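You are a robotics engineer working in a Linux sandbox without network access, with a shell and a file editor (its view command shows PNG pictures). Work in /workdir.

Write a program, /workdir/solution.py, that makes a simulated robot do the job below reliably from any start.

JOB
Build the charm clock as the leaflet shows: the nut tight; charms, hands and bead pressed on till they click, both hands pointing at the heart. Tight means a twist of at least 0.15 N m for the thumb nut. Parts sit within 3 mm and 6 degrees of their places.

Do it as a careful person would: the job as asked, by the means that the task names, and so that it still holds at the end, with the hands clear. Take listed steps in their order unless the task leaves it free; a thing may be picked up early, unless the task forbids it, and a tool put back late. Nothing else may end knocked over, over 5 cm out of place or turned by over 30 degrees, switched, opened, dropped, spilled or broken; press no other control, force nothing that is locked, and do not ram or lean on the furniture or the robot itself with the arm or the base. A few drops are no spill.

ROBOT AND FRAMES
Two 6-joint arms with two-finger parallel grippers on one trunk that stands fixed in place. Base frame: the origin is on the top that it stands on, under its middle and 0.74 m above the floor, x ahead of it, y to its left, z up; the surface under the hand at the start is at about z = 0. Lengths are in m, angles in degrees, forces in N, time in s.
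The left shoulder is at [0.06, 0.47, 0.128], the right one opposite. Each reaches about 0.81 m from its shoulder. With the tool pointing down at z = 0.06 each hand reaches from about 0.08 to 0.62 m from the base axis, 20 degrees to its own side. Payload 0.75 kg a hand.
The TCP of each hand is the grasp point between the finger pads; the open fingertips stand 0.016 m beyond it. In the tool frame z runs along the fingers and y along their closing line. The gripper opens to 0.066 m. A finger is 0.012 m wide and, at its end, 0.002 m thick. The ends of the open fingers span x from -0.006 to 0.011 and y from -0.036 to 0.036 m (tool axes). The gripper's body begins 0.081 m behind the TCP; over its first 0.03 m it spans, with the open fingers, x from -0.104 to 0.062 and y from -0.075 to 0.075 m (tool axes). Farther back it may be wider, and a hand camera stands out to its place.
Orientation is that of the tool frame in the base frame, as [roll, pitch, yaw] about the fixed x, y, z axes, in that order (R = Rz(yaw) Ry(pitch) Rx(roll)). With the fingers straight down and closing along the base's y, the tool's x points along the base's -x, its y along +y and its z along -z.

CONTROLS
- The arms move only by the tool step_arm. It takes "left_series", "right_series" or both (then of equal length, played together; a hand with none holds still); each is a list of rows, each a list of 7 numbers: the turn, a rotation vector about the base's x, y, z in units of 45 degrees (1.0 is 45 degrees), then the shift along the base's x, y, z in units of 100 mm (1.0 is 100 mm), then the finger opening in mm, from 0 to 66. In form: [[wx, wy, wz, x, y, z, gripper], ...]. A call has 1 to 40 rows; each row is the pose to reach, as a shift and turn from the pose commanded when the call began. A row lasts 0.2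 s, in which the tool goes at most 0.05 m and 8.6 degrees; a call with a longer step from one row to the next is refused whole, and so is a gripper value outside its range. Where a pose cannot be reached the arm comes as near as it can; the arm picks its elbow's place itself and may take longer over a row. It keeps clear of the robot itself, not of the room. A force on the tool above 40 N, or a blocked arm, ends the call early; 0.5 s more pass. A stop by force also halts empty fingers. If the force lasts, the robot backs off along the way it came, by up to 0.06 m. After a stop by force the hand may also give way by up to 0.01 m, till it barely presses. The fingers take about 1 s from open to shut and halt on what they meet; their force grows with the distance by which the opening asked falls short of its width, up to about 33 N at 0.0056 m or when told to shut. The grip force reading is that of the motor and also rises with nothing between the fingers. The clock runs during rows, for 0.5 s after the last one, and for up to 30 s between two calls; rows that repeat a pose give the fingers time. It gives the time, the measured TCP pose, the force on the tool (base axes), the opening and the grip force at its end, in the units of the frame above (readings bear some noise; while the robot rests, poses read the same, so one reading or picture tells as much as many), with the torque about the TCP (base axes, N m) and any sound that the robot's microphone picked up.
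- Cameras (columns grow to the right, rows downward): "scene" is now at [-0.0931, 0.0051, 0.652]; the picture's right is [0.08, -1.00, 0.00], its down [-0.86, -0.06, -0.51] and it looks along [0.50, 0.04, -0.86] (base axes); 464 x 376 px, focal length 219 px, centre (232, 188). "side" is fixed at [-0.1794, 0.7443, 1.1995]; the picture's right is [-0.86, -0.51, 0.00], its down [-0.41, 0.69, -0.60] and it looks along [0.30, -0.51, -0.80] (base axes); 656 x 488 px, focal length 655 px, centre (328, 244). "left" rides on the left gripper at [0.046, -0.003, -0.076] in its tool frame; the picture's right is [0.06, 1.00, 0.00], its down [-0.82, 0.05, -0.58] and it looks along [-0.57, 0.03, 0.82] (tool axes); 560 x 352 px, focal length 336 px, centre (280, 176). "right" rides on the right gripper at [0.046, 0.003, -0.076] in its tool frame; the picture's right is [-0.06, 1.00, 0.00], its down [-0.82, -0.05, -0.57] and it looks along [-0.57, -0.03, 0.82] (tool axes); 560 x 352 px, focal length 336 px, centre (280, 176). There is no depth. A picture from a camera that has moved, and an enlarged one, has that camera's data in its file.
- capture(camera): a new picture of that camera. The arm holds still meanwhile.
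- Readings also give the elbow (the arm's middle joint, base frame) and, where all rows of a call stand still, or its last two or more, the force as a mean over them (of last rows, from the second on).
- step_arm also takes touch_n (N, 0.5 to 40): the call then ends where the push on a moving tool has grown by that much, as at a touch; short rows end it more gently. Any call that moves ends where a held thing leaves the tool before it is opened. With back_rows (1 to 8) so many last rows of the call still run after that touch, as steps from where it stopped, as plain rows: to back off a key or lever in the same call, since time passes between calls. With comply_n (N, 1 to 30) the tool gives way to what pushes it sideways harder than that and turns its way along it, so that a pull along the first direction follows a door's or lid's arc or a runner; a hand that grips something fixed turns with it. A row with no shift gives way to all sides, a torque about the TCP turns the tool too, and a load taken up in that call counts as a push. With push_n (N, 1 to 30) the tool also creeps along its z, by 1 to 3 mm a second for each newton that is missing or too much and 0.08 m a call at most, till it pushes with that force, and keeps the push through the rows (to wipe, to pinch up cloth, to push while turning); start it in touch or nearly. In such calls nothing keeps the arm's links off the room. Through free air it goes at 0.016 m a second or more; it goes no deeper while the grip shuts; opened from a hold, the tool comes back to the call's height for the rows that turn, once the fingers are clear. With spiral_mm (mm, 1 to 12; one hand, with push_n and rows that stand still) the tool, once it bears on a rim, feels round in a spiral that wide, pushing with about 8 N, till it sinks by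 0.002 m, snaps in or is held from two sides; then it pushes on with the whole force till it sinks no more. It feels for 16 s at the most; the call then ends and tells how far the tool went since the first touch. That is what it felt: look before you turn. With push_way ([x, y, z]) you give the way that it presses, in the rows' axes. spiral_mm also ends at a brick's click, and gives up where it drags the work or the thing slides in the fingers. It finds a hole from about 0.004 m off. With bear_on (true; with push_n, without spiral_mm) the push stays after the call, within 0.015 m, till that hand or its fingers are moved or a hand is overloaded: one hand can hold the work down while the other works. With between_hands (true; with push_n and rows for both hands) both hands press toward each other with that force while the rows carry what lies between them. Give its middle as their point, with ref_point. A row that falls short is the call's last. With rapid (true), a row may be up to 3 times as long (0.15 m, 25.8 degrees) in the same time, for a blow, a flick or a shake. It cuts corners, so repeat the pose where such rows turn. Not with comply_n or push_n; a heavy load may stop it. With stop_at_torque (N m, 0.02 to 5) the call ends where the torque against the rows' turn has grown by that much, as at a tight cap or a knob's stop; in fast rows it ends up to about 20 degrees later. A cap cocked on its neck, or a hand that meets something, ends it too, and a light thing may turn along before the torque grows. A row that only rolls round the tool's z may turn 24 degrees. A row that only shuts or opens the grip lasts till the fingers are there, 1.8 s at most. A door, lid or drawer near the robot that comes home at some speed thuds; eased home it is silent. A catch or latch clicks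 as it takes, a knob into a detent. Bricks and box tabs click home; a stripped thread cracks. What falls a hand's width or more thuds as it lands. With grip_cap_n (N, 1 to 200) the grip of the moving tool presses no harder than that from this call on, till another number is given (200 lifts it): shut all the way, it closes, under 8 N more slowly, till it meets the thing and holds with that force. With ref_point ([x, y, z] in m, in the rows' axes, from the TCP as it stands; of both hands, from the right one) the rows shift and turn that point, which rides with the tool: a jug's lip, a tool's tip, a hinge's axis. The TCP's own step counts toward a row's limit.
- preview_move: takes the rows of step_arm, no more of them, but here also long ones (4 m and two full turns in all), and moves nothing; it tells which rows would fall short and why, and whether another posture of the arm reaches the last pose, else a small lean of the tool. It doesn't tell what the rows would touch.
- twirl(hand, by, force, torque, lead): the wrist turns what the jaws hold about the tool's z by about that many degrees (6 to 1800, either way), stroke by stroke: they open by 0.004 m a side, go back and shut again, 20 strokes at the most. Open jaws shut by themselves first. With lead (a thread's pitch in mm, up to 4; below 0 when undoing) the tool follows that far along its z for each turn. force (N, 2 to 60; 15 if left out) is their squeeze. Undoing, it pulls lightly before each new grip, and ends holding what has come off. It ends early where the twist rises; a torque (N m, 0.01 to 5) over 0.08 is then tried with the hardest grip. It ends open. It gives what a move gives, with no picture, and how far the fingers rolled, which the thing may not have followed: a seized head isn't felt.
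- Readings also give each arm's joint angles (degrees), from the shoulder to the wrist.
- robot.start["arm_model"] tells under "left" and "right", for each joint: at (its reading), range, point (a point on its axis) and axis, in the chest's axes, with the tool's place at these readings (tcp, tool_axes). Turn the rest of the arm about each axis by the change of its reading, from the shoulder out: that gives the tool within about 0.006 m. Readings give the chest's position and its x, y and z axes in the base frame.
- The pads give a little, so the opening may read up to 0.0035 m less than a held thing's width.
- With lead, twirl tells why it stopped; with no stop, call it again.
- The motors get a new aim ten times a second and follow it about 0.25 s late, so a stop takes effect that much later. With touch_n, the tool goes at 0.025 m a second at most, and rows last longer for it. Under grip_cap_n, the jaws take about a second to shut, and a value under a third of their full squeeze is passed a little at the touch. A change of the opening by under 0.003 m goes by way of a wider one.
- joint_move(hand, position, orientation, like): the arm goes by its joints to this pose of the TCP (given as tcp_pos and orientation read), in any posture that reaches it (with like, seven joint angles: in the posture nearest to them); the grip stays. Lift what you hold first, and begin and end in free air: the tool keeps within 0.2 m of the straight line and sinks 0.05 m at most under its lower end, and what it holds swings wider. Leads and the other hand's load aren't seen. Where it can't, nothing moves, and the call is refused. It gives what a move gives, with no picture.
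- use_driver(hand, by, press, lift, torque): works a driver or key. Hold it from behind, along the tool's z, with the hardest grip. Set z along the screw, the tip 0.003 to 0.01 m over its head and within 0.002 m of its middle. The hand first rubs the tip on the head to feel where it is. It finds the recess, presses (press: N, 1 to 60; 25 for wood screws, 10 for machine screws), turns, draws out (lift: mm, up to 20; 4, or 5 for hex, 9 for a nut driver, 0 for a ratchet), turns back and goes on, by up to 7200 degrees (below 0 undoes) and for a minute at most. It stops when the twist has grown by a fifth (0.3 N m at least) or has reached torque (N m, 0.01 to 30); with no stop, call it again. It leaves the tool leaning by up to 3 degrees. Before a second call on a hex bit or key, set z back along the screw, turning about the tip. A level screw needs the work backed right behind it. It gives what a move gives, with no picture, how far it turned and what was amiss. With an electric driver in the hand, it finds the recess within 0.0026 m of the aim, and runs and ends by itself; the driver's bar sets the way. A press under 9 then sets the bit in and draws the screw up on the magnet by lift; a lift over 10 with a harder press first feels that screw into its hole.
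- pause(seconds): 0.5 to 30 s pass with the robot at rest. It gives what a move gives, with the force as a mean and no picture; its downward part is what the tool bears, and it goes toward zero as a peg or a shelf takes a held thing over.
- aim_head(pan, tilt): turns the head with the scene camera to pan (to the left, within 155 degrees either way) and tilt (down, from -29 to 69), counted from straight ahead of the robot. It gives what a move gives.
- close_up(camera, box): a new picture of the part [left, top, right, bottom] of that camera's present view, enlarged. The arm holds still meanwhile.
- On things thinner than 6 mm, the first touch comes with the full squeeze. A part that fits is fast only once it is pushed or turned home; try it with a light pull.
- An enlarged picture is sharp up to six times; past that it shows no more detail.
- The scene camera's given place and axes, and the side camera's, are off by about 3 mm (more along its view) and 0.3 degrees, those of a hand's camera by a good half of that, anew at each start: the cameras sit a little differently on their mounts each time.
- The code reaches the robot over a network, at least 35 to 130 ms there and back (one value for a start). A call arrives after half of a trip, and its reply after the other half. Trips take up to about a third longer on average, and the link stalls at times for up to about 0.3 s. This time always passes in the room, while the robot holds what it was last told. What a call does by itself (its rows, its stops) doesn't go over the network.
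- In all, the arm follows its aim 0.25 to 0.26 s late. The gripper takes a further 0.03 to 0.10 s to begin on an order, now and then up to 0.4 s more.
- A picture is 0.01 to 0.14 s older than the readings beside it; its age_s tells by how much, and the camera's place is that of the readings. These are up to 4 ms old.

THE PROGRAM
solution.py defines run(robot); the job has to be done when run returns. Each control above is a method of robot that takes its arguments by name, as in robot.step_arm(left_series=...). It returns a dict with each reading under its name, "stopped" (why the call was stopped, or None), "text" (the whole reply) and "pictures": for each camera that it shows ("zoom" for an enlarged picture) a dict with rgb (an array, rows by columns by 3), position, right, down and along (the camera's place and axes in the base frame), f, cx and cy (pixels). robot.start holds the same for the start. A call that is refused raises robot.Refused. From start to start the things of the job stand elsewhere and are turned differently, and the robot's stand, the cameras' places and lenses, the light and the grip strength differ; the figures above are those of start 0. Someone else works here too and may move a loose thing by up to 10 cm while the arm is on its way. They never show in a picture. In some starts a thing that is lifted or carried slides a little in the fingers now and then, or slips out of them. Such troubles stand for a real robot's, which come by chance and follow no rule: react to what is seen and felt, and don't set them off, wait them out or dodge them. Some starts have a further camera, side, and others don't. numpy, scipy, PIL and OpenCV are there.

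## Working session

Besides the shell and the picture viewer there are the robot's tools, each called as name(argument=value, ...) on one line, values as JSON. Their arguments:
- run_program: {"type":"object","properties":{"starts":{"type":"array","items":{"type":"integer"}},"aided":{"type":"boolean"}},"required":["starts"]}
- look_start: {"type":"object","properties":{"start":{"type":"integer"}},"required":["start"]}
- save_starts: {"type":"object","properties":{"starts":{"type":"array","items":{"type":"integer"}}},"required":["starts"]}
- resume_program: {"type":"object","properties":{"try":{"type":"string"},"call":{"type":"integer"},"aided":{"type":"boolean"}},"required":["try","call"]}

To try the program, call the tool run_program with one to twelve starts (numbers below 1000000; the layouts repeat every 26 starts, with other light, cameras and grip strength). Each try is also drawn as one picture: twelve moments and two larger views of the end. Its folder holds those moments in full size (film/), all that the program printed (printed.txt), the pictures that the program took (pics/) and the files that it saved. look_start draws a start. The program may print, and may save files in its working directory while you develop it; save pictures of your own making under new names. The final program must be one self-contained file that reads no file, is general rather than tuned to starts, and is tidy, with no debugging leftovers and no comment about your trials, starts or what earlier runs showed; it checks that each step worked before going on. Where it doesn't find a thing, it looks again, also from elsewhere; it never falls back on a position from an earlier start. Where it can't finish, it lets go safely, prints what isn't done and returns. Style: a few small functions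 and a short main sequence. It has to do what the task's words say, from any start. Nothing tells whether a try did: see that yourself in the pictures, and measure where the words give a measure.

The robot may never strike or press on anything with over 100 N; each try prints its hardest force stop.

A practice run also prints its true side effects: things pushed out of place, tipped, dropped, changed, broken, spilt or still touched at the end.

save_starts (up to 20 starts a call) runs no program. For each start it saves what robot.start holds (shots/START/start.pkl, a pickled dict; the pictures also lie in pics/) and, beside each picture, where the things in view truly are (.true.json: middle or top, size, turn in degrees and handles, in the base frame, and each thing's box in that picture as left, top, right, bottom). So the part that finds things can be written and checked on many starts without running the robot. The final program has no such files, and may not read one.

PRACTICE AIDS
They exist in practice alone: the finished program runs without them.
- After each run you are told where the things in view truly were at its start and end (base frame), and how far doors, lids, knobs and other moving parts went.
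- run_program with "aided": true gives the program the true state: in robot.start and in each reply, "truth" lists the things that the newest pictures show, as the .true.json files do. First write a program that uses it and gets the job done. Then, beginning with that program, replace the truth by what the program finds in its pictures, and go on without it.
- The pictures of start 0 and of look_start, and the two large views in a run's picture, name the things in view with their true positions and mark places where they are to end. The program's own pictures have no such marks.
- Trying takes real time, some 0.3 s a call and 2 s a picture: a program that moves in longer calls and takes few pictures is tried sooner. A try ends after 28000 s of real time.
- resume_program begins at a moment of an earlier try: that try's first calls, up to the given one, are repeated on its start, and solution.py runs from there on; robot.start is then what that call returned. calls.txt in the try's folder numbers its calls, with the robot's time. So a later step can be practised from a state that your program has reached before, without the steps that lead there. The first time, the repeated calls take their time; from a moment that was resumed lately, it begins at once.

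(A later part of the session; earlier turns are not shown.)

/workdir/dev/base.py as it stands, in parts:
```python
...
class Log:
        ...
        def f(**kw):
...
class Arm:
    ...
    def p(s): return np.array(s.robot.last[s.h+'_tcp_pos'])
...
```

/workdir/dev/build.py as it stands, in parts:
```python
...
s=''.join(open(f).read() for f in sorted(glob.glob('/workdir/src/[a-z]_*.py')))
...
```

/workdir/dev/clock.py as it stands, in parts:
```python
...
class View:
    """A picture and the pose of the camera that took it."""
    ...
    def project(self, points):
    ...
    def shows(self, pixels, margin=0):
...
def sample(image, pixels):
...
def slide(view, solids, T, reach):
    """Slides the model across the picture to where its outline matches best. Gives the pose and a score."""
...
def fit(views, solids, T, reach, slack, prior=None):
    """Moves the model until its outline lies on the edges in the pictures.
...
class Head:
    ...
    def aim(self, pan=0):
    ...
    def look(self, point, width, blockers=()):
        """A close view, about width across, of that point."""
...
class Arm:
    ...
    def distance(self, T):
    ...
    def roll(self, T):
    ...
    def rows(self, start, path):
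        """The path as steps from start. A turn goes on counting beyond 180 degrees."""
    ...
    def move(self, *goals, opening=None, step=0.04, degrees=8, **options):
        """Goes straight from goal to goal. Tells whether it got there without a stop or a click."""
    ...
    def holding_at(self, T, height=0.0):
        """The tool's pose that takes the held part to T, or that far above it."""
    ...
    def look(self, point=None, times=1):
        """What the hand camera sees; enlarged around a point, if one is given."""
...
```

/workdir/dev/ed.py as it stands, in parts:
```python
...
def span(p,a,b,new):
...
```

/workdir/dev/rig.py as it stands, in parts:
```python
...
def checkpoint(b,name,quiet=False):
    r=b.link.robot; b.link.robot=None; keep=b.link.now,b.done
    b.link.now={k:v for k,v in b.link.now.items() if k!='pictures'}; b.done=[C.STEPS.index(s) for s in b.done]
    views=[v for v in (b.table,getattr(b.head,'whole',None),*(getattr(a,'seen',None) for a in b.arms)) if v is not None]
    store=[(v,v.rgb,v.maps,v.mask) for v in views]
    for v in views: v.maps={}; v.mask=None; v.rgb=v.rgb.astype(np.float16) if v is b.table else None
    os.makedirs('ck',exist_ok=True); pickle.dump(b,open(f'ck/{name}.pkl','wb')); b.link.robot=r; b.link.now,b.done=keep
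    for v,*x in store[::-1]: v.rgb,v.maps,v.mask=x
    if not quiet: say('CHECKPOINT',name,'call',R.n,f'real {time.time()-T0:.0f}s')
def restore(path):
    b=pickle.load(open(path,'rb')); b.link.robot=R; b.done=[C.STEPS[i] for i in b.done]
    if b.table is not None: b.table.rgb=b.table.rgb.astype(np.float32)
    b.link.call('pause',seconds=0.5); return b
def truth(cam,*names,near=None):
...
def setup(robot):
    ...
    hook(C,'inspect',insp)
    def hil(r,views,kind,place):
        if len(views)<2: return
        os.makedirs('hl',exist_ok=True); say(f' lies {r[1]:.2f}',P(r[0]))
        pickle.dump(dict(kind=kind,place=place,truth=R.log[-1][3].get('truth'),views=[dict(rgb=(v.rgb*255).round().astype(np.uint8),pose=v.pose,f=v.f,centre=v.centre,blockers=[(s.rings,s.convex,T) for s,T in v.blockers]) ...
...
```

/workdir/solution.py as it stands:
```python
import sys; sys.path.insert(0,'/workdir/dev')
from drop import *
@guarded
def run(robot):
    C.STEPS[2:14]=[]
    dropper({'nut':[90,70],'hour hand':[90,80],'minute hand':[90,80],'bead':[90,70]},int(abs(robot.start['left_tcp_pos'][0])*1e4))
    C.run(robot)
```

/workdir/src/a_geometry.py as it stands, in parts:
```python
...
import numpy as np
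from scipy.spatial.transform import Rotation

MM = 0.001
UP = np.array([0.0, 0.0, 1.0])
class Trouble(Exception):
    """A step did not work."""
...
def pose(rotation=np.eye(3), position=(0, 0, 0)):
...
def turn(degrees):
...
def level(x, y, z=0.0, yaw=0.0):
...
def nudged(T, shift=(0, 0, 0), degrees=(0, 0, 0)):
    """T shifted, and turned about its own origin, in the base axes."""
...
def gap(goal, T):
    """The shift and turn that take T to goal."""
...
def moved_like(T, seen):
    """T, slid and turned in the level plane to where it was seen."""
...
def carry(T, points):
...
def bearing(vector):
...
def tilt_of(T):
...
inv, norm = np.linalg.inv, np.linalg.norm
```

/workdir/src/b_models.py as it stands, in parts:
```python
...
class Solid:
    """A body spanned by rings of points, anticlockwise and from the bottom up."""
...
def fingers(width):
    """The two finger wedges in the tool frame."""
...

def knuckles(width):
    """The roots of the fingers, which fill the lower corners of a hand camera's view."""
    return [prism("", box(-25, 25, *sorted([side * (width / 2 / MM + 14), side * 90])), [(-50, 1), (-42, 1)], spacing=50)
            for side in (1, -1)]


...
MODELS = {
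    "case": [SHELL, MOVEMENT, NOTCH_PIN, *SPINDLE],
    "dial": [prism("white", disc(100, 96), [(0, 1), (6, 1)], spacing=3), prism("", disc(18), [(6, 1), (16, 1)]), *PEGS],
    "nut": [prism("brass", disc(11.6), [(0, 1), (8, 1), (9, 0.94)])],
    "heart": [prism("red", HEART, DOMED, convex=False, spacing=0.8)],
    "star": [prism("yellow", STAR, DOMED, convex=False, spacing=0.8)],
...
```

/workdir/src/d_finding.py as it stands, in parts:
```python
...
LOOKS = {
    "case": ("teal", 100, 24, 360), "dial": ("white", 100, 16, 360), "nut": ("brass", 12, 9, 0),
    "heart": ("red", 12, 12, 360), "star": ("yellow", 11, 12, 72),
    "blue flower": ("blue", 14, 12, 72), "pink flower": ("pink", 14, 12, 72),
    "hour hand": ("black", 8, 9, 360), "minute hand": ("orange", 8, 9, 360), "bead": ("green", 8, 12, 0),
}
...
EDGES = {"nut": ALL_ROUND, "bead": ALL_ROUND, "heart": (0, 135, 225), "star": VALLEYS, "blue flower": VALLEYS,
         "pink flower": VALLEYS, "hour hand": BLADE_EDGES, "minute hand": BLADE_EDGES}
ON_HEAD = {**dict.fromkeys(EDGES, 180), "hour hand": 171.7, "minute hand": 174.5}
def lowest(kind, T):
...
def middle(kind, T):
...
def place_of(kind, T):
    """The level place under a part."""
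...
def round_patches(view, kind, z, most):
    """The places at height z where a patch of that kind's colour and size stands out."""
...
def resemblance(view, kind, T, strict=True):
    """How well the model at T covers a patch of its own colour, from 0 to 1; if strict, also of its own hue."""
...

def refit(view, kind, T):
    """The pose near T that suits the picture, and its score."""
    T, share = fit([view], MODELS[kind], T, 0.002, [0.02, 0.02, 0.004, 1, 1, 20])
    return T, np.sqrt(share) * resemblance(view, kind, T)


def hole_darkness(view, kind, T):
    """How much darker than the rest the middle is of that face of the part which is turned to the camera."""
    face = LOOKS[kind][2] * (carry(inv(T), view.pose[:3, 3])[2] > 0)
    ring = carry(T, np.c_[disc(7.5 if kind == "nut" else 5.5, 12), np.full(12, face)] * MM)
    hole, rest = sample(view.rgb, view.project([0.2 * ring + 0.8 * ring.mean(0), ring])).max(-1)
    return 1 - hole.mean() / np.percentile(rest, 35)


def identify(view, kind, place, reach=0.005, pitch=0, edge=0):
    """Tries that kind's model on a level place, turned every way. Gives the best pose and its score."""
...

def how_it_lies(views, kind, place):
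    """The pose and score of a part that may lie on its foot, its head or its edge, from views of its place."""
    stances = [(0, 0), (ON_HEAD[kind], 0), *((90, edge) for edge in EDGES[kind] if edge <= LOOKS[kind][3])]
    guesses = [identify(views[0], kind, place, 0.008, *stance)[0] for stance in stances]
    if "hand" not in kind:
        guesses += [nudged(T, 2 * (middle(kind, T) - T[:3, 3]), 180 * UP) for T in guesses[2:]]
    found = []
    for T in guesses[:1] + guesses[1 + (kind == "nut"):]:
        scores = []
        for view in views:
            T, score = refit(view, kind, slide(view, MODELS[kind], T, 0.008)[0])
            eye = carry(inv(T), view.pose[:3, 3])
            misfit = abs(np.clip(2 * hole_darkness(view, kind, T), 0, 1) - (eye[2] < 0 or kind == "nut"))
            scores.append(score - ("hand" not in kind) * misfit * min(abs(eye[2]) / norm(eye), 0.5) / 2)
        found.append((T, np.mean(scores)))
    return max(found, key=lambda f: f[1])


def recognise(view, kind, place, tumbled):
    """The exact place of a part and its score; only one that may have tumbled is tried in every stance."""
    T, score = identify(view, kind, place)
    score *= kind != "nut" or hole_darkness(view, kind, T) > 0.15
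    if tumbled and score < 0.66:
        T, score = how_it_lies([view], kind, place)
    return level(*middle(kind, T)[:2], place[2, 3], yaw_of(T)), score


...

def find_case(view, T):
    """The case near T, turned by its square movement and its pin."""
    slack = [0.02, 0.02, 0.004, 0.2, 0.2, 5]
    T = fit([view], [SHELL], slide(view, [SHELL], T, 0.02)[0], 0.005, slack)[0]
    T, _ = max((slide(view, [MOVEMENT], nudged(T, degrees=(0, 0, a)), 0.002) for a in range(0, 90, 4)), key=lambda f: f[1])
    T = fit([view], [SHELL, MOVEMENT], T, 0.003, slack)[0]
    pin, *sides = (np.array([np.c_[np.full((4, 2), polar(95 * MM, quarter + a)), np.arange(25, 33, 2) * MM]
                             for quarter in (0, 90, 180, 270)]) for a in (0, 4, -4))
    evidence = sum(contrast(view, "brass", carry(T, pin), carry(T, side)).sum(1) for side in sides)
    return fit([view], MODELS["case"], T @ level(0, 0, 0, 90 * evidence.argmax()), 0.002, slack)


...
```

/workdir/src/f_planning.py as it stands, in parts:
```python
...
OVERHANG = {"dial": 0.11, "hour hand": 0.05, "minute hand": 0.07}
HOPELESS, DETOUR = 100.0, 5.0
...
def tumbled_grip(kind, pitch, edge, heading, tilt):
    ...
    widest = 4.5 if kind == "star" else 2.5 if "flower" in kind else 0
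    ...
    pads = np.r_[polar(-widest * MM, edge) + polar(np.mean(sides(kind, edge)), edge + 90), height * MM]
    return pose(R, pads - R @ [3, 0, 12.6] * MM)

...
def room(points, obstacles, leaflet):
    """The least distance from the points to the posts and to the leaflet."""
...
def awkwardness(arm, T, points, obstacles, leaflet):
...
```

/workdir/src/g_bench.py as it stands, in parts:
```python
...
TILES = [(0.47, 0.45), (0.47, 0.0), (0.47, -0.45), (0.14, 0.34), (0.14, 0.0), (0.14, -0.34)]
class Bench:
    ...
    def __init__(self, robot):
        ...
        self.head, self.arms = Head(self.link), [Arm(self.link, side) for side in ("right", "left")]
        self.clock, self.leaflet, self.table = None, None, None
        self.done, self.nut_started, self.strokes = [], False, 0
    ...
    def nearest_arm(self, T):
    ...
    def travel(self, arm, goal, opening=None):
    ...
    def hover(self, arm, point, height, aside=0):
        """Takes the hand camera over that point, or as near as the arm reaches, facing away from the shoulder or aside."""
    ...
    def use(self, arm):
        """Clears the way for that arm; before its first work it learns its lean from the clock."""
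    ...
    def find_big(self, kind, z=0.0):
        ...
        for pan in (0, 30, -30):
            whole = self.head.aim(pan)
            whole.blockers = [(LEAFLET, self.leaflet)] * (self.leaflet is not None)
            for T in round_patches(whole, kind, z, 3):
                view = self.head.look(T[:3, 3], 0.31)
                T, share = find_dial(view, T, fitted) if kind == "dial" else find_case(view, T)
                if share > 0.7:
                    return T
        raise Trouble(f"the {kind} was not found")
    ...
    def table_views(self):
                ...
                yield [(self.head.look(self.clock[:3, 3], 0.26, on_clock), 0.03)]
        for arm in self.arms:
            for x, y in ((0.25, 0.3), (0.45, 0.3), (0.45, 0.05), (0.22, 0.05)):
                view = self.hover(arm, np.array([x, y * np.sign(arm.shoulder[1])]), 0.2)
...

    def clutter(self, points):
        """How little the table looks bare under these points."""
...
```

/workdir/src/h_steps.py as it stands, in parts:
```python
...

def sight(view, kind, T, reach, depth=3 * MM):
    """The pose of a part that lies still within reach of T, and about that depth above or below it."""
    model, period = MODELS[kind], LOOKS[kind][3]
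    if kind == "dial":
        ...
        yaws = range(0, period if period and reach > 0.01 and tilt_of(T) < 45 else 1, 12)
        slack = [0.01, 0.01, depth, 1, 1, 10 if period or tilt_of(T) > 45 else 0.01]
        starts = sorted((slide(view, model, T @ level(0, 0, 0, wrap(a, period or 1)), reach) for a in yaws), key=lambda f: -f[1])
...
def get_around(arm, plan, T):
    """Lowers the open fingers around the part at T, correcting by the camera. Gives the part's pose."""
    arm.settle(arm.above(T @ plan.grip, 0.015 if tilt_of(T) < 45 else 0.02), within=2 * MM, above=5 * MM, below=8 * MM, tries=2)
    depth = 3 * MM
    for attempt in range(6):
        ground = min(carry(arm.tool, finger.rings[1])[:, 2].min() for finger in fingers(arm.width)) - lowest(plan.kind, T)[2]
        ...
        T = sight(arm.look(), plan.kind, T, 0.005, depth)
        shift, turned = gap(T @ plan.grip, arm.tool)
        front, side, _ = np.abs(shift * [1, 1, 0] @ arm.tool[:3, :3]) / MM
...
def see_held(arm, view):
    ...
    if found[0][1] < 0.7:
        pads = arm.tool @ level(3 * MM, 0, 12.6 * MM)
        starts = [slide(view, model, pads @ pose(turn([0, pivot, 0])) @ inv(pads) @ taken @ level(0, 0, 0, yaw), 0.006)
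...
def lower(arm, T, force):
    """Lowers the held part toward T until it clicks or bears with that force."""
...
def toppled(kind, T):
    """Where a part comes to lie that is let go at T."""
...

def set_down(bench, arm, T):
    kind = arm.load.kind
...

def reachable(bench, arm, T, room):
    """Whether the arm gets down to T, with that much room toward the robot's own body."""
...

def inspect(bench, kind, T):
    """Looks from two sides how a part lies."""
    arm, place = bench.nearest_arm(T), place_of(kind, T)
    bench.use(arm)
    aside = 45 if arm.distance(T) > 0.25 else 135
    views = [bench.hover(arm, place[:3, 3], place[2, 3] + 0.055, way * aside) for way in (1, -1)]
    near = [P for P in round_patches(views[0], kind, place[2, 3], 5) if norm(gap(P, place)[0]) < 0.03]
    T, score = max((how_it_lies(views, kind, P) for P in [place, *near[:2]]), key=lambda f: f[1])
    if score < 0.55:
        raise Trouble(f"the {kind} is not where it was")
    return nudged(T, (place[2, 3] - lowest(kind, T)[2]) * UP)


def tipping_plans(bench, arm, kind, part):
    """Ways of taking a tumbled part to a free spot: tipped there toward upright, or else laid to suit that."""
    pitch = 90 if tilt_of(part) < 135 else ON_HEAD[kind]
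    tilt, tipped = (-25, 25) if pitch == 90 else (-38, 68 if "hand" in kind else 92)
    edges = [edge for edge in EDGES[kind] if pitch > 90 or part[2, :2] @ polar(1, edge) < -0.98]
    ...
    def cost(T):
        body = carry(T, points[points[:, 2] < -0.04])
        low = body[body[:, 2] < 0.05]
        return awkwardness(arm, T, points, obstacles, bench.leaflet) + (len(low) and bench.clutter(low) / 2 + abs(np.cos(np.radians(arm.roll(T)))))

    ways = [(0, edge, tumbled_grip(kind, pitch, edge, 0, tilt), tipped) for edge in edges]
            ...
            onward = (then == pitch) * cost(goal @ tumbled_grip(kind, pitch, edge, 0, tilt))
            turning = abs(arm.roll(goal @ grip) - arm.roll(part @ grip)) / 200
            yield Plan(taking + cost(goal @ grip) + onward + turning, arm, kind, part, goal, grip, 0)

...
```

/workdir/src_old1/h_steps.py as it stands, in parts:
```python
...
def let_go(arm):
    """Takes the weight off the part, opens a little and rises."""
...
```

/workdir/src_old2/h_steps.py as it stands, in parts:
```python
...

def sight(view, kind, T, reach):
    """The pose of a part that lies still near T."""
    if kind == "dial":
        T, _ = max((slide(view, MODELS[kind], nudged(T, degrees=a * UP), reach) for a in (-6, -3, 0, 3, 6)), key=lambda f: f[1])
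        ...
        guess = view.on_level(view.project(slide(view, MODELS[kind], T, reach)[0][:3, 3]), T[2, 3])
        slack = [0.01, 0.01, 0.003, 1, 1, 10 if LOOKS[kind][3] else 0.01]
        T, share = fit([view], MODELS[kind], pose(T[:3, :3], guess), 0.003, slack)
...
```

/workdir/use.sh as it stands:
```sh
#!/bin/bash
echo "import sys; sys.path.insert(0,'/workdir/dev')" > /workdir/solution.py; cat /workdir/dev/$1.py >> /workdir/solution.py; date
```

View /workdir/m.png

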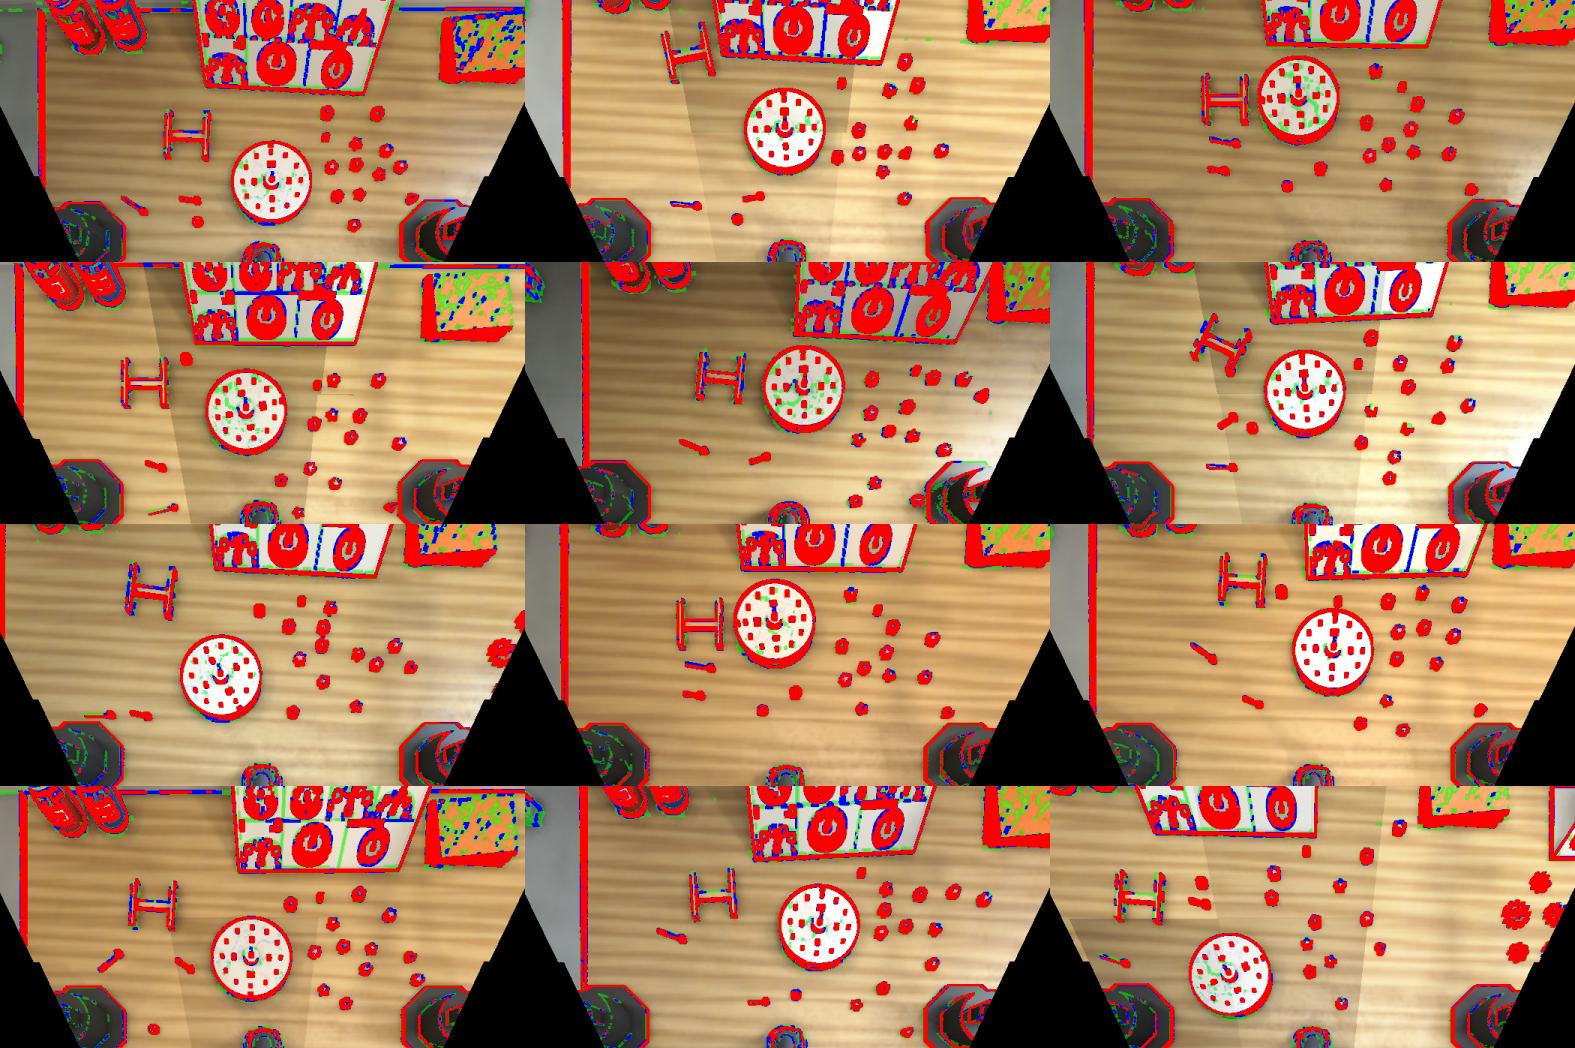

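```bash
cd /workdir && cat > /tmp/e2.py <<'E'
import sys; sys.path.insert(0,'/workdir')
from dev.ed import *
sub('src/a_geometry.py','from scipy.spatial.transform import Rotation','from scipy.spatial import KDTree\nfrom scipy.spatial.transform import Rotation')
sub('src/b_models.py','def knuckles(width)','''PADS = level(3 * MM, 0, 12.6 * MM)


def knuckles(width)''')
# stance judgement
span('src/d_finding.py','def refit','def hole_darkness','''def refit(view, kind, T, spin=20):
    """The pose near T that suits the picture, and its score."""
    T, share = fit([view], MODELS[kind], T, 0.002, [0.02, 0.02, 0.004, 1, 1, spin])
    return T, np.sqrt(share) * resemblance(view, kind, T)


''')
span('src/d_finding.py','def how_it_lies','def recognise','''def judge(view, kind, place, T):
    """Tries the stance of T on that place. Gives the pose and a score for its outline and for the hole in its foot."""
    T = nudged(T, gap(place, place_of(kind, T))[0])
    T, score = refit(view, kind, slide(view, MODELS[kind], T, 0.008)[0], 4)
    eye = carry(inv(T), view.pose[:3, 3])
    misfit = abs(np.clip(3 * hole_darkness(view, kind, T), 0, 1) - (eye[2] < 0 or kind == "nut"))
    return T, score - ("hand" not in kind) * misfit * min(abs(eye[2]) / norm(eye), 0.5) / 2


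def how_it_lies(kind, *sightings):
    """The pose and score of a part that may lie on its foot, its head or its edge, from views with its place in each."""
    stances = [(0, 0), *[(ON_HEAD[kind], 0)] * (kind != "nut"), *((90, edge) for edge in EDGES[kind] if edge <= LOOKS[kind][3])]
    guesses = [identify(view, kind, place, 0.008, *stance)[0] for view, place in sightings for stance in stances]
    guesses += [nudged(T, degrees=180 * UP) for T in guesses if 45 < tilt_of(T) < 135 and "hand" not in kind]
    found = [[judge(view, kind, place, T) for view, place in sightings] for T in guesses]
    return max(max(found, key=lambda fits: sum(score for _, score in fits)), key=lambda f: f[1])


''')
sub('src/d_finding.py','how_it_lies([view], kind, place)','how_it_lies(kind, (view, place))')
sub('src/d_finding.py','def find_case(view, T):','''def find_clutter(views):
    """The places on the table that are not seen to be bare: where an edge shows, or that no picture covers."""
    places = np.stack(np.meshgrid(np.arange(-0.1, 0.8, 0.003), np.arange(-0.8, 0.8, 0.003), 0), -1)[:, :, 0]
    bare = np.zeros(places.shape[:2], bool)
    for view in views:
        edges = cv2.morphologyEx(np.log(view.rgb + 0.05), cv2.MORPH_GRADIENT, np.ones((3, 3))).max(-1)
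        pixels = view.project(places)
        bare |= view.shows(pixels) & (sample(cv2.dilate(edges, np.ones((5, 5))), pixels) < 0.3)
    return KDTree(places[~bare][:, :2])


def find_case(view, T):''')
sub('src/g_bench.py','self.clock, self.leaflet, self.table = None, None, None','self.clock, self.leaflet, self.clutter = None, None, None')
span('src/g_bench.py','''            whole = self.head.aim(pan)
            self.table''','''        for arm in self.arms:
            for x, y in ((0.25''','''            self.head.aim(pan)
            views = [self.head.look(turn([0, 0, pan]) @ (x, y, 0), 0.37 + 0.38 * x, clock) for x, y in TILES]
            self.clutter = self.clutter if pan else find_clutter(views)
            yield [(view, 0.0) for view in views]
            if not pan:
                yield [(self.head.look(self.clock[:3, 3], 0.26, on_clock), 0.03)]
''')
span('src/g_bench.py','    def clutter(self',None,'''    def crowding(self, points, radius):
        """How badly things on the table reach into that radius round these points."""
        return 3 * (max(0, radius - self.clutter.query(points[:, :2])[0].min(initial=1)) / (5 * MM)) ** 2

    def free_spots(self, kind, arms, near):
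        """Places on the table, beginning with the bare ones where these arms work with ease."""
        radius, obstacles = max(0.04, OVERHANG.get(kind, 0) + 0.005), self.obstacles()

        def cost(T):
            taken = room(T[None, :3, 3], obstacles[obstacles[:, 3] > 0.01] + [0, 0, 0, 1], self.leaflet) < radius + 0.01
            taken |= norm(T[:2, 3] - self.clock[:2, 3]) < 0.165
            reach = sum(max(0, abs(arm.distance(T) - 0.4) - 0.1) ** 2 for arm in arms) / 0.06 ** 2
            return self.crowding(T[None, :3, 3], radius) + HOPELESS * taken + reach + 3 * norm(T[:2, 3] - near[:2, 3])

        return sorted((level(x, y) for x in np.arange(0.15, 0.46, 0.025) for y in np.arange(-0.4, 0.41, 0.025)), key=cost)
''')
sub('src/g_bench.py','room(T[None, :3, 3], obstacles[obstacles[:, 3] > 0.01] + [0, 0, 0, 1], self.leaflet)','room(T[None, :3, 3], obstacles + [0, 0, 0, 1], self.leaflet)')
# sighting after a touch
span('src/h_steps.py','def sight(','    model, period','''def sight(view, kind, T, reach):
    """The pose of a part that lies still within reach of T."""
''')
sub('src/h_steps.py','slack = [0.01, 0.01, depth, 1, 1,','slack = [0.01, 0.01, 0.003, 1, 1,')
span('src/h_steps.py','''    depth = 3 * MM
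    for attempt''','''        shift, turned = gap(T @ plan.grip, arm.tool)''','''    floor = None
    for attempt in range(6):
        view = arm.look()
        T = sight(view, plan.kind, T, 0.005)
        tips, foot = min(carry(arm.tool, finger.rings[1])[:, 2].min() for finger in fingers(arm.width)), lowest(plan.kind, T)[2]
        if arm.push > 4.5 and 0 < tips - foot < 12 * MM and plan.kind != "dial":
            floor = tips
        if floor is not None:
            ray = middle(plan.kind, T) - view.pose[:3, 3]
            T = nudged(T, ray / ray[2] * (floor - foot))
''')
sub('src/h_steps.py','''    """Lowers the open fingers around the part at T, correcting by the camera. Gives the part's pose."""''','''    """Lowers the open fingers around the part at T, correcting by the camera and by where they touch the table. Gives its pose."""''')
sub('src/h_steps.py','pads = arm.tool @ level(3 * MM, 0, 12.6 * MM)','pads = arm.tool @ PADS')
span('src/h_steps.py','def set_down(','def reachable','''def swing_down(kind, T, tool):
    """The tool's way that lowers the hub of a hand which stands on its tip at T; the hub turns between the pads."""
    if "hand" not in kind or not 45 < tilt_of(T) < 80:
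        return []
    tip, pads = lowest(kind, T), tool @ PADS
    swings = np.outer(np.linspace(0, tilt_of(T) - 10, 5)[1:], T[:3, 1])
    return [nudged(pads, (turn(-swing) - np.eye(3)) @ (pads[:3, 3] - tip), 0.55 * swing) @ inv(PADS) for swing in swings]


def set_down(bench, arm, T):
    kind = arm.load.kind
    bench.travel(arm, arm.holding_at(T, 0.02))
    lower(arm, T, 5)
    T = moved_like(T, arm.tool @ arm.held)
    arm.move(*swing_down(kind, T, T @ inv(arm.held)), step=0.01)
    bench.loose.setdefault(kind, []).append(toppled(kind, T))
    arm.let_go(14 * MM)


''')
span('src/h_steps.py','def inspect(','def tipping_plans','''def inspect(bench, kind, T):
    """Looks closely, from two sides, how a part lies."""
    arm, place, sightings = bench.nearest_arm(T), place_of(kind, T), []
    bench.use(arm)
    for aside in np.array([1, -1]) * (45 if arm.distance(T) > 0.25 else 135):
        view = bench.hover(arm, place[:3, 3], place[2, 3] + 0.055, aside)
        near = [P for P in round_patches(view, kind, place[2, 3], 5) if norm(gap(P, place)[0]) < 0.03]
        T, _ = max((how_it_lies(kind, (view, P)) for P in [place, *near[:2]]),
                   key=lambda f: f[1] - 5 * norm(middle(kind, f[0])[:2] - place[:2, 3]))
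        sightings.append((view if "hand" in kind else arm.look(middle(kind, T), 2.5), place_of(kind, T)))
    T, score = how_it_lies(kind, *sightings)
    if score < 0.5:
        raise Trouble(f"the {kind} is not where it was")
    return nudged(T, (place[2, 3] - lowest(kind, T)[2]) * UP)


''')
sub('src/h_steps.py','''        low = body[body[:, 2] < 0.05]
        return awkwardness(arm, T, points, obstacles, bench.leaflet) + (len(low) and bench.clutter(low) / 2 + abs(np.cos(np.radians(arm.roll(T)))))
''','''        low = body[body[:, 2] < 0.04]
        sagging = bool(len(low)) * abs(np.cos(np.radians(arm.roll(T))))
        return awkwardness(arm, T, points, obstacles, bench.leaflet) + bench.crowding(low, 0.018) + sagging
''')
sub('src/h_steps.py','''            turning = abs(arm.roll(goal @ grip) - arm.roll(part @ grip)) / 200
''','''            onward += sum(cost(T) for T in swing_down(kind, goal, goal @ grip)[-1:])
            turning = abs(arm.roll(goal @ grip) - arm.roll(part @ grip)) / 200
''')
sub('src/f_planning.py','pads - R @ [3, 0, 12.6] * MM','pads - R @ PADS[:3, 3]')
# rig
sub('dev/rig.py','''    views=[v for v in (b.table,getattr''','''    views=[v for v in (getattr''')
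sub('dev/rig.py','v.rgb=v.rgb.astype(np.float16) if v is b.table else None','v.rgb=None')
sub('dev/rig.py','''    if b.table is not None: b.table.rgb=b.table.rgb.astype(np.float32)
''','')
sub('dev/rig.py','''    def hil(r,views,kind,place):
        if len(views)<2: return
''','''    def hil(r,kind,*ss):
        if len(ss)<2: return
        views=[s[0] for s in ss]; place=[s[1] for s in ss]
''')
E
python3 /tmp/e2.py && python3 dev/build.py && cat > dev/hl.py <<'E'
import sys; sys.path.insert(0,'/workdir')
from dev.an2 import *
def load(f):
    d=pickle.load(open(f,'rb')); vs=[]
    for w in d['views']:
        v=C.View.__new__(C.View); v.rgb=w['rgb'].astype(np.float32)/255; v.pose,v.f,v.centre=w['pose'],w['f'],w['centre']; v.size=np.array(v.rgb.shape[1::-1]); v.maps={}; v.mask=None
        v.blockers=[(C.Solid('',r,c,spacing=50),T) for r,c,T in w['blockers']]; vs.append(v)
    pl=d['place']
    if not isinstance(pl,list): pl=[C.place_of(d['kind'],C.how_it_lies(d['kind'],(v,pl))[0]) for v in vs]
    return vs,d['kind'],pl,d['truth']
def get(a):
    r,n=a.split(':'); return load(sorted(glob.glob(f'/workdir/runs/{r}/hl/{int(n):04d}_*'))[-1])
def detail(a,full):
    vs,kind,pl,tr=get(a); rows=[]; j=C.judge
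    def J(v,k,p,T):
        r=j(v,k,p,T); T=r[0]; eye=C.carry(C.inv(T),v.pose[:3,3])
        rows.append((r[1],f't{C.tilt_of(T):.0f} ax{C.bearing(T[:2,2]):.0f} s{r[1]:.2f} res{C.resemblance(v,k,T):.2f} dark{C.hole_darkness(v,k,T):.2f} face{eye[2]/np.linalg.norm(eye):.2f} z{C.lowest(k,T)[2]*1000:.0f}')); return r
    C.judge=J; T,s=C.how_it_lies(kind,*zip(vs,pl)); C.judge=j
    pairs=sorted(zip(rows[::2],rows[1::2]),key=lambda p:-p[0][0]-p[1][0])
    print(a,kind,f't{C.tilt_of(T):.0f} ax{C.bearing(T[:2,2]):.0f} {s:.2f}',' '.join(f"{a[1].split()[0]}/{a[1].split()[1]}:{a[0]+b[0]:.2f}" for a,b in pairs[:5]))
    if full:
        for a,b in pairs[:6]: print('   ',a[1],'|',b[1])
if __name__=='__main__':
    for a in sys.argv[1:]:
        if a!='-v': detail(a,'-v' in sys.argv)
E
time python3 dev/hl.py 041_start3:{800,832,861,1115,1144,1173} 041_start8:{551,579,629,716,741,772,810,832,897,926,956}
```

```text
041_start3:800 bead t89 ax144 0.78 t88/ax148:1.54 t89/ax147:1.53 t1/ax-19:1.41 t0/ax-77:1.41 t92/ax-32:1.31
041_start3:832 bead t89 ax-123 0.88 t89/ax-123:1.62 t92/ax140:1.61 t0/ax-27:1.60 t1/ax-113:1.60 t90/ax-38:1.35
041_start3:861 bead t90 ax-121 0.86 t90/ax-121:1.65 t89/ax-136:1.64 t0/ax-37:1.57 t1/ax-72:1.56 t90/ax59:1.31
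041_start3:1115 bead t91 ax-57 0.91 t91/ax-57:1.56 t91/ax-56:1.55 t1/ax75:1.42 t0/ax6:1.41 t91/ax123:1.33
041_start3:1144 bead t1 ax10 0.88 t1/ax10:1.73 t1/ax-56:1.70 t90/ax154:1.60 t91/ax153:1.59 t89/ax-22:1.34
041_start3:1173 bead t179 ax60 0.79 t179/ax60:1.56 t179/ax56:1.55 t91/ax-172:1.41 t90/ax-118:1.25 t89/ax10:1.11
041_start8:551 bead t91 ax-70 0.88 t91/ax-70:1.71 t90/ax-70:1.70 t1/ax152:1.66 t2/ax-176:1.65 t90/ax109:1.38
041_start8:579 bead t90 ax-70 0.89 t90/ax-70:1.71 t91/ax-70:1.70 t1/ax164:1.65 t2/ax-158:1.64 t89/ax109:1.40
041_start8:629 bead t90 ax-71 0.88 t90/ax-71:1.70 t91/ax-70:1.70 t1/ax172:1.66 t2/ax-167:1.65 t90/ax109:1.38
041_start8:716 bead t180 ax124 0.86 t180/ax124:1.70 t179/ax150:1.68 t91/ax-175:1.52 t90/ax-78:1.51 t88/ax0:1.27
041_start8:741 bead t90 ax3 0.90 t90/ax5:1.76 t90/ax-84:1.71 t3/ax19:1.57 t2/ax2:1.57 t89/ax-175:1.49
041_start8:772 bead t90 ax-68 0.88 t90/ax-68:1.70 t91/ax-166:1.60 t1/ax-15:1.60 t1/ax-21:1.58 t90/ax27:1.34
041_start8:810 bead t91 ax-22 0.87 t91/ax-22:1.70 t90/ax-104:1.69 t0/ax-160:1.53 t0/ax-55:1.51 t90/ax158:1.38
041_start8:832 bead t90 ax-140 0.89 t89/ax-124:1.69 t90/ax-60:1.65 t0/ax5:1.59 t1/ax15:1.56 t91/ax119:1.32
041_start8:897 bead t90 ax100 0.90 t90/ax100:1.68 t91/ax-179:1.67 t2/ax95:1.65 t1/ax20:1.63 t90/ax1:1.43
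041_start8:926 bead t91 ax-178 0.91 t91/ax-178:1.71 t2/ax101:1.64 t1/ax10:1.63 t89/ax102:1.56 t90/ax2:1.44
041_start8:956 bead t90 ax-178 0.90 t90/ax-178:1.71 t91/ax-177:1.71 t2/ax95:1.66 t1/ax1:1.65 t91/ax2:1.43
real	0m18.951s
user	0m18.900s
sys	0m0.192s
```

```bash
cd /workdir && ./use.sh t8
```

```text
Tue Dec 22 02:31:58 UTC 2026
```

run_program(starts=[0,3,8,9], aided=true)

```text
start 0: the program ran to its end; ended at 1274 s after 1009 calls; force stops 0; side effects: none; picture: runs/042_start0/film.png
truly, at the start (base frame, m): clock case middle [0.332, 0.007, 0.037], turned -88.0 degrees; clock dial middle [0.426, 0.399, 0.008], turned 109.0 degrees; thumb nut middle [0.11, 0.134, 0.005], turned 129.0 degrees; flower charm middle [0.274, -0.132, 0.006], turned -31.0 degrees; star charm middle [0.235, -0.249, 0.006], turned 113.0 degrees; flower charm middle [0.163, -0.308, 0.006], turned -154.0 degrees; heart charm middle [0.281, -0.312, 0.006], turned -57.0 degrees; flower charm middle [0.284, -0.19, 0.006], turned -45.0 degrees; flower charm middle [0.288, -0.255, 0.006], turned -20.0 degrees; star charm middle [0.364, -0.326, 0.006], turned 6.0 degrees; flower charm middle [0.29, -0.405, 0.006], turned 88.0 degrees; flower charm middle [0.344, -0.188, 0.006], turned -57.0 degrees; star charm middle [0.449, -0.269, 0.006], turned -176.0 degrees; flower charm middle [0.461, -0.342, 0.006], turned -176.0 degrees; flower charm middle [0.525, -0.309, 0.006], turned 111.0 degrees; hour hand middle [0.168, 0.091, 0.005], turned 10.0 degrees
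truly, at the end (base frame, m): clock case middle [0.336, 0.005, 0.037], turned -90.0 degrees; clock dial middle [0.336, 0.004, 0.032], turned -90.0 degrees; thumb nut middle [0.336, 0.004, 0.045], turned -105.0 degrees; flower charm middle [0.274, -0.132, 0.006], turned -31.0 degrees; star charm middle [0.235, -0.249, 0.006], turned 113.0 degrees; flower charm middle [0.163, -0.308, 0.006], turned -154.0 degrees; heart charm middle [0.281, -0.312, 0.006], turned -57.0 degrees; flower charm middle [0.284, -0.19, 0.006], turned -45.0 degrees; flower charm middle [0.288, -0.255, 0.006], turned -20.0 degrees; star charm middle [0.364, -0.326, 0.006], turned 6.0 degrees; flower charm middle [0.29, -0.405, 0.006], turned 88.0 degrees; flower charm middle [0.344, -0.188, 0.006], turned -57.0 degrees; star charm middle [0.449, -0.269, 0.006], turned -176.0 degrees; flower charm middle [0.461, -0.342, 0.006], turned -176.0 degrees; flower charm middle [0.525, -0.309, 0.006], turned 111.0 degrees; hour hand middle [0.168, 0.091, 0.005], turned 10.0 degrees
nut: dropped on purpose
nut: the nut is not where it was
nut: the nut is not between the fingers
nut: the nut is not between the fingers
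nut: the nut is not between the fingers
nut: the nut did not get tight
nut: the nut did not get tight
nut: the nut did not get tight
nut: the nut did not get tight
nut: the nut did not get tight
Not done: nut, hour hand, minute hand, bead

start 3: the program ran to its end; ended at 407 s after 348 calls; force stops 0; side effects: ck hour is still touched; picture: runs/042_start3/film.png
truly, at the start (base frame, m): clock case middle [0.205, -0.023, 0.037], turned -88.0 degrees; clock dial middle [0.343, 0.289, 0.02], turned 6.0 degrees; thumb nut middle [0.111, 0.172, 0.005], turned -151.0 degrees; flower charm middle [0.178, -0.199, 0.006], turned -17.0 degrees; star charm middle [0.18, -0.258, 0.006], turned -157.0 degrees; flower charm middle [0.099, -0.242, 0.006], turned 112.0 degrees; heart charm middle [0.172, -0.396, 0.006], turned 118.0 degrees; flower charm middle [0.255, -0.183, 0.006], turned 55.0 degrees; flower charm middle [0.261, -0.25, 0.006], turned -23.0 degrees; star charm middle [0.235, -0.31, 0.006], turned 84.0 degrees; flower charm middle [0.254, -0.367, 0.006], turned -180.0 degrees; flower charm middle [0.398, -0.172, 0.006], turned 125.0 degrees; star charm middle [0.316, -0.249, 0.006], turned 166.0 degrees; flower charm middle [0.396, -0.307, 0.006], turned -155.0 degrees; flower charm middle [0.299, -0.331, 0.006], turned -85.0 degrees; hour hand middle [0.17, 0.193, 0.005], turned -8.0 degrees
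truly, at the end (base frame, m): clock case middle [0.202, -0.016, 0.037], turned -81.0 degrees; clock dial middle [0.202, -0.017, 0.032], turned -82.0 degrees; thumb nut middle [0.202, -0.016, 0.044], turned 47.0 degrees; flower charm middle [0.178, -0.199, 0.006], turned -17.0 degrees; star charm middle [0.18, -0.258, 0.006], turned -157.0 degrees; flower charm middle [0.099, -0.242, 0.006], turned 112.0 degrees; heart charm middle [0.172, -0.396, 0.006], turned 118.0 degrees; flower charm middle [0.255, -0.183, 0.006], turned 55.0 degrees; flower charm middle [0.261, -0.25, 0.006], turned -23.0 degrees; star charm middle [0.235, -0.31, 0.006], turned 84.0 degrees; flower charm middle [0.254, -0.367, 0.006], turned -180.0 degrees; flower charm middle [0.398, -0.172, 0.006], turned 125.0 degrees; star charm middle [0.316, -0.249, 0.006], turned 166.0 degrees; flower charm middle [0.396, -0.307, 0.006], turned -155.0 degrees; flower charm middle [0.299, -0.331, 0.006], turned -85.0 degrees; hour hand middle [0.447, 0.33, 0.003], turned -1.0 degrees
nut: dropped on purpose
nut: the nut is not where it was
hour hand: the hour hand is not where it was
hour hand: dropped on purpose
Traceback (most recent call last):
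  File "/workdir/dev/rig.py", line 31, in g
    if after: after(r,*a,**k)
              ~~~~~^^^^^^^^^^
  File "/workdir/dev/rig.py", line 44, in onmove
    n=arm.link.now; s,t=C.gap(g[-1],st['a']); s2,t2=C.gap(arm.tool,st['a'])
                              ~^^^^
IndexError: tuple index out of range

start 8: the program ran to its end; ended at 172 s after 175 calls; force stops 0; side effects: ck nut is still touched; picture: runs/042_start8/film.png
truly, at the start (base frame, m): clock case middle [0.437, 0.002, 0.037], turned 5.0 degrees; clock dial middle [0.218, 0.298, 0.013], turned 74.0 degrees; thumb nut middle [0.199, 0.062, 0.005], turned -160.0 degrees; flower charm middle [0.245, -0.024, 0.006], turned 64.0 degrees; star charm middle [0.202, -0.201, 0.006], turned -127.0 degrees; flower charm middle [0.286, -0.367, 0.006], turned -139.0 degrees; heart charm middle [0.19, -0.425, 0.006], turned -133.0 degrees; flower charm middle [0.279, -0.155, 0.006], turned 90.0 degrees; flower charm middle [0.368, -0.148, 0.006], turned -13.0 degrees; star charm middle [0.292, -0.272, 0.006], turned 24.0 degrees; flower charm middle [0.386, -0.387, 0.006], turned -96.0 degrees; flower charm middle [0.31, -0.206, 0.006], turned -109.0 degrees; star charm middle [0.504, -0.171, 0.006], turned 151.0 degrees; flower charm middle [0.416, -0.281, 0.006], turned -164.0 degrees; flower charm middle [0.351, -0.264, 0.006], turned 0.0 degrees; minute hand middle [0.317, 0.228, 0.004], turned -10.0 degrees
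truly, at the end (base frame, m): clock case middle [0.415, 0.03, 0.037], turned 5.0 degrees; clock dial middle [0.415, 0.031, 0.032], turned 5.0 degrees; thumb nut middle [0.3, 0.322, 0.009], turned 159.0 degrees; flower charm middle [0.245, -0.024, 0.006], turned 64.0 degrees; star charm middle [0.202, -0.201, 0.006], turned -127.0 degrees; flower charm middle [0.286, -0.367, 0.006], turned -139.0 degrees; heart charm middle [0.19, -0.425, 0.006], turned -133.0 degrees; flower charm middle [0.279, -0.155, 0.006], turned 90.0 degrees; flower charm middle [0.368, -0.148, 0.006], turned -13.0 degrees; star charm middle [0.292, -0.272, 0.006], turned 24.0 degrees; flower charm middle [0.386, -0.387, 0.006], turned -96.0 degrees; flower charm middle [0.31, -0.206, 0.006], turned -109.0 degrees; star charm middle [0.504, -0.171, 0.006], turned 151.0 degrees; flower charm middle [0.416, -0.281, 0.006], turned -164.0 degrees; flower charm middle [0.351, -0.264, 0.006], turned 0.0 degrees; hour hand middle [0.241, 0.245, 0.005], turned -8.0 degrees
nut: dropped on purpose
nut: dropped on purpose
Traceback (most recent call last):
  File "/workdir/dev/rig.py", line 31, in g
    if after: after(r,*a,**k)
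              ~~~~~^^^^^^^^^^
  File "/workdir/dev/rig.py", line 44, in onmove
    n=arm.link.now; s,t=C.gap(g[-1],st['a']); s2,t2=C.gap(arm.tool,st['a'])
                              ~^^^^
IndexError: tuple index out of range

start 9: the program ran to its end; ended at 391 s after 336 calls; force stops 0; side effects: ck hour is still touched; picture: runs/042_start9/film.png
truly, at the start (base frame, m): clock case middle [0.342, -0.05, 0.037], turned -93.0 degrees; clock dial middle [0.378, 0.291, 0.014], turned 19.0 degrees; thumb nut middle [0.512, 0.085, 0.005], turned -152.0 degrees; flower charm middle [0.164, -0.123, 0.006], turned 92.0 degrees; star charm middle [0.223, -0.195, 0.006], turned -120.0 degrees; flower charm middle [0.146, -0.236, 0.006], turned -169.0 degrees; heart charm middle [0.199, -0.442, 0.006], turned -4.0 degrees; flower charm middle [0.406, -0.224, 0.006], turned -56.0 degrees; flower charm middle [0.334, -0.22, 0.006], turned -29.0 degrees; star charm middle [0.321, -0.323, 0.006], turned 121.0 degrees; flower charm middle [0.394, -0.369, 0.006], turned 85.0 degrees; flower charm middle [0.484, -0.196, 0.006], turned 146.0 degrees; star charm middle [0.508, -0.285, 0.006], turned 131.0 degrees; flower charm middle [0.417, -0.292, 0.006], turned -61.0 degrees; flower charm middle [0.477, -0.384, 0.006], turned 145.0 degrees; hour hand middle [0.222, 0.161, 0.005], turned -23.0 degrees
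truly, at the end (base frame, m): clock case middle [0.339, -0.058, 0.037], turned -87.0 degrees; clock dial middle [0.339, -0.058, 0.032], turned -88.0 degrees; thumb nut middle [0.339, -0.058, 0.044], turned 172.0 degrees; flower charm middle [0.164, -0.123, 0.006], turned 92.0 degrees; star charm middle [0.223, -0.195, 0.006], turned -120.0 degrees; flower charm middle [0.146, -0.236, 0.006], turned -169.0 degrees; heart charm middle [0.199, -0.442, 0.006], turned -4.0 degrees; flower charm middle [0.406, -0.224, 0.006], turned -56.0 degrees; flower charm middle [0.334, -0.22, 0.006], turned -29.0 degrees; star charm middle [0.321, -0.323, 0.006], turned 121.0 degrees; flower charm middle [0.394, -0.369, 0.006], turned 85.0 degrees; flower charm middle [0.484, -0.196, 0.006], turned 146.0 degrees; star charm middle [0.508, -0.285, 0.006], turned 131.0 degrees; flower charm middle [0.417, -0.292, 0.006], turned -61.0 degrees; flower charm middle [0.477, -0.384, 0.006], turned 145.0 degrees; hour hand middle [0.269, 0.116, 0.003], turned 111.0 degrees
nut: the nut is not where it was
nut: the nut is not where it was
hour hand: the hour hand is not where it was
hour hand: dropped on purpose
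Traceback (most recent call last):
  File "/workdir/dev/rig.py", line 31, in g
    if after: after(r,*a,**k)
              ~~~~~^^^^^^^^^^
  File "/workdir/dev/rig.py", line 44, in onmove
    n=arm.link.now; s,t=C.gap(g[-1],st['a']); s2,t2=C.gap(arm.tool,st['a'])
                              ~^^^^
IndexError: tuple index out of range
```

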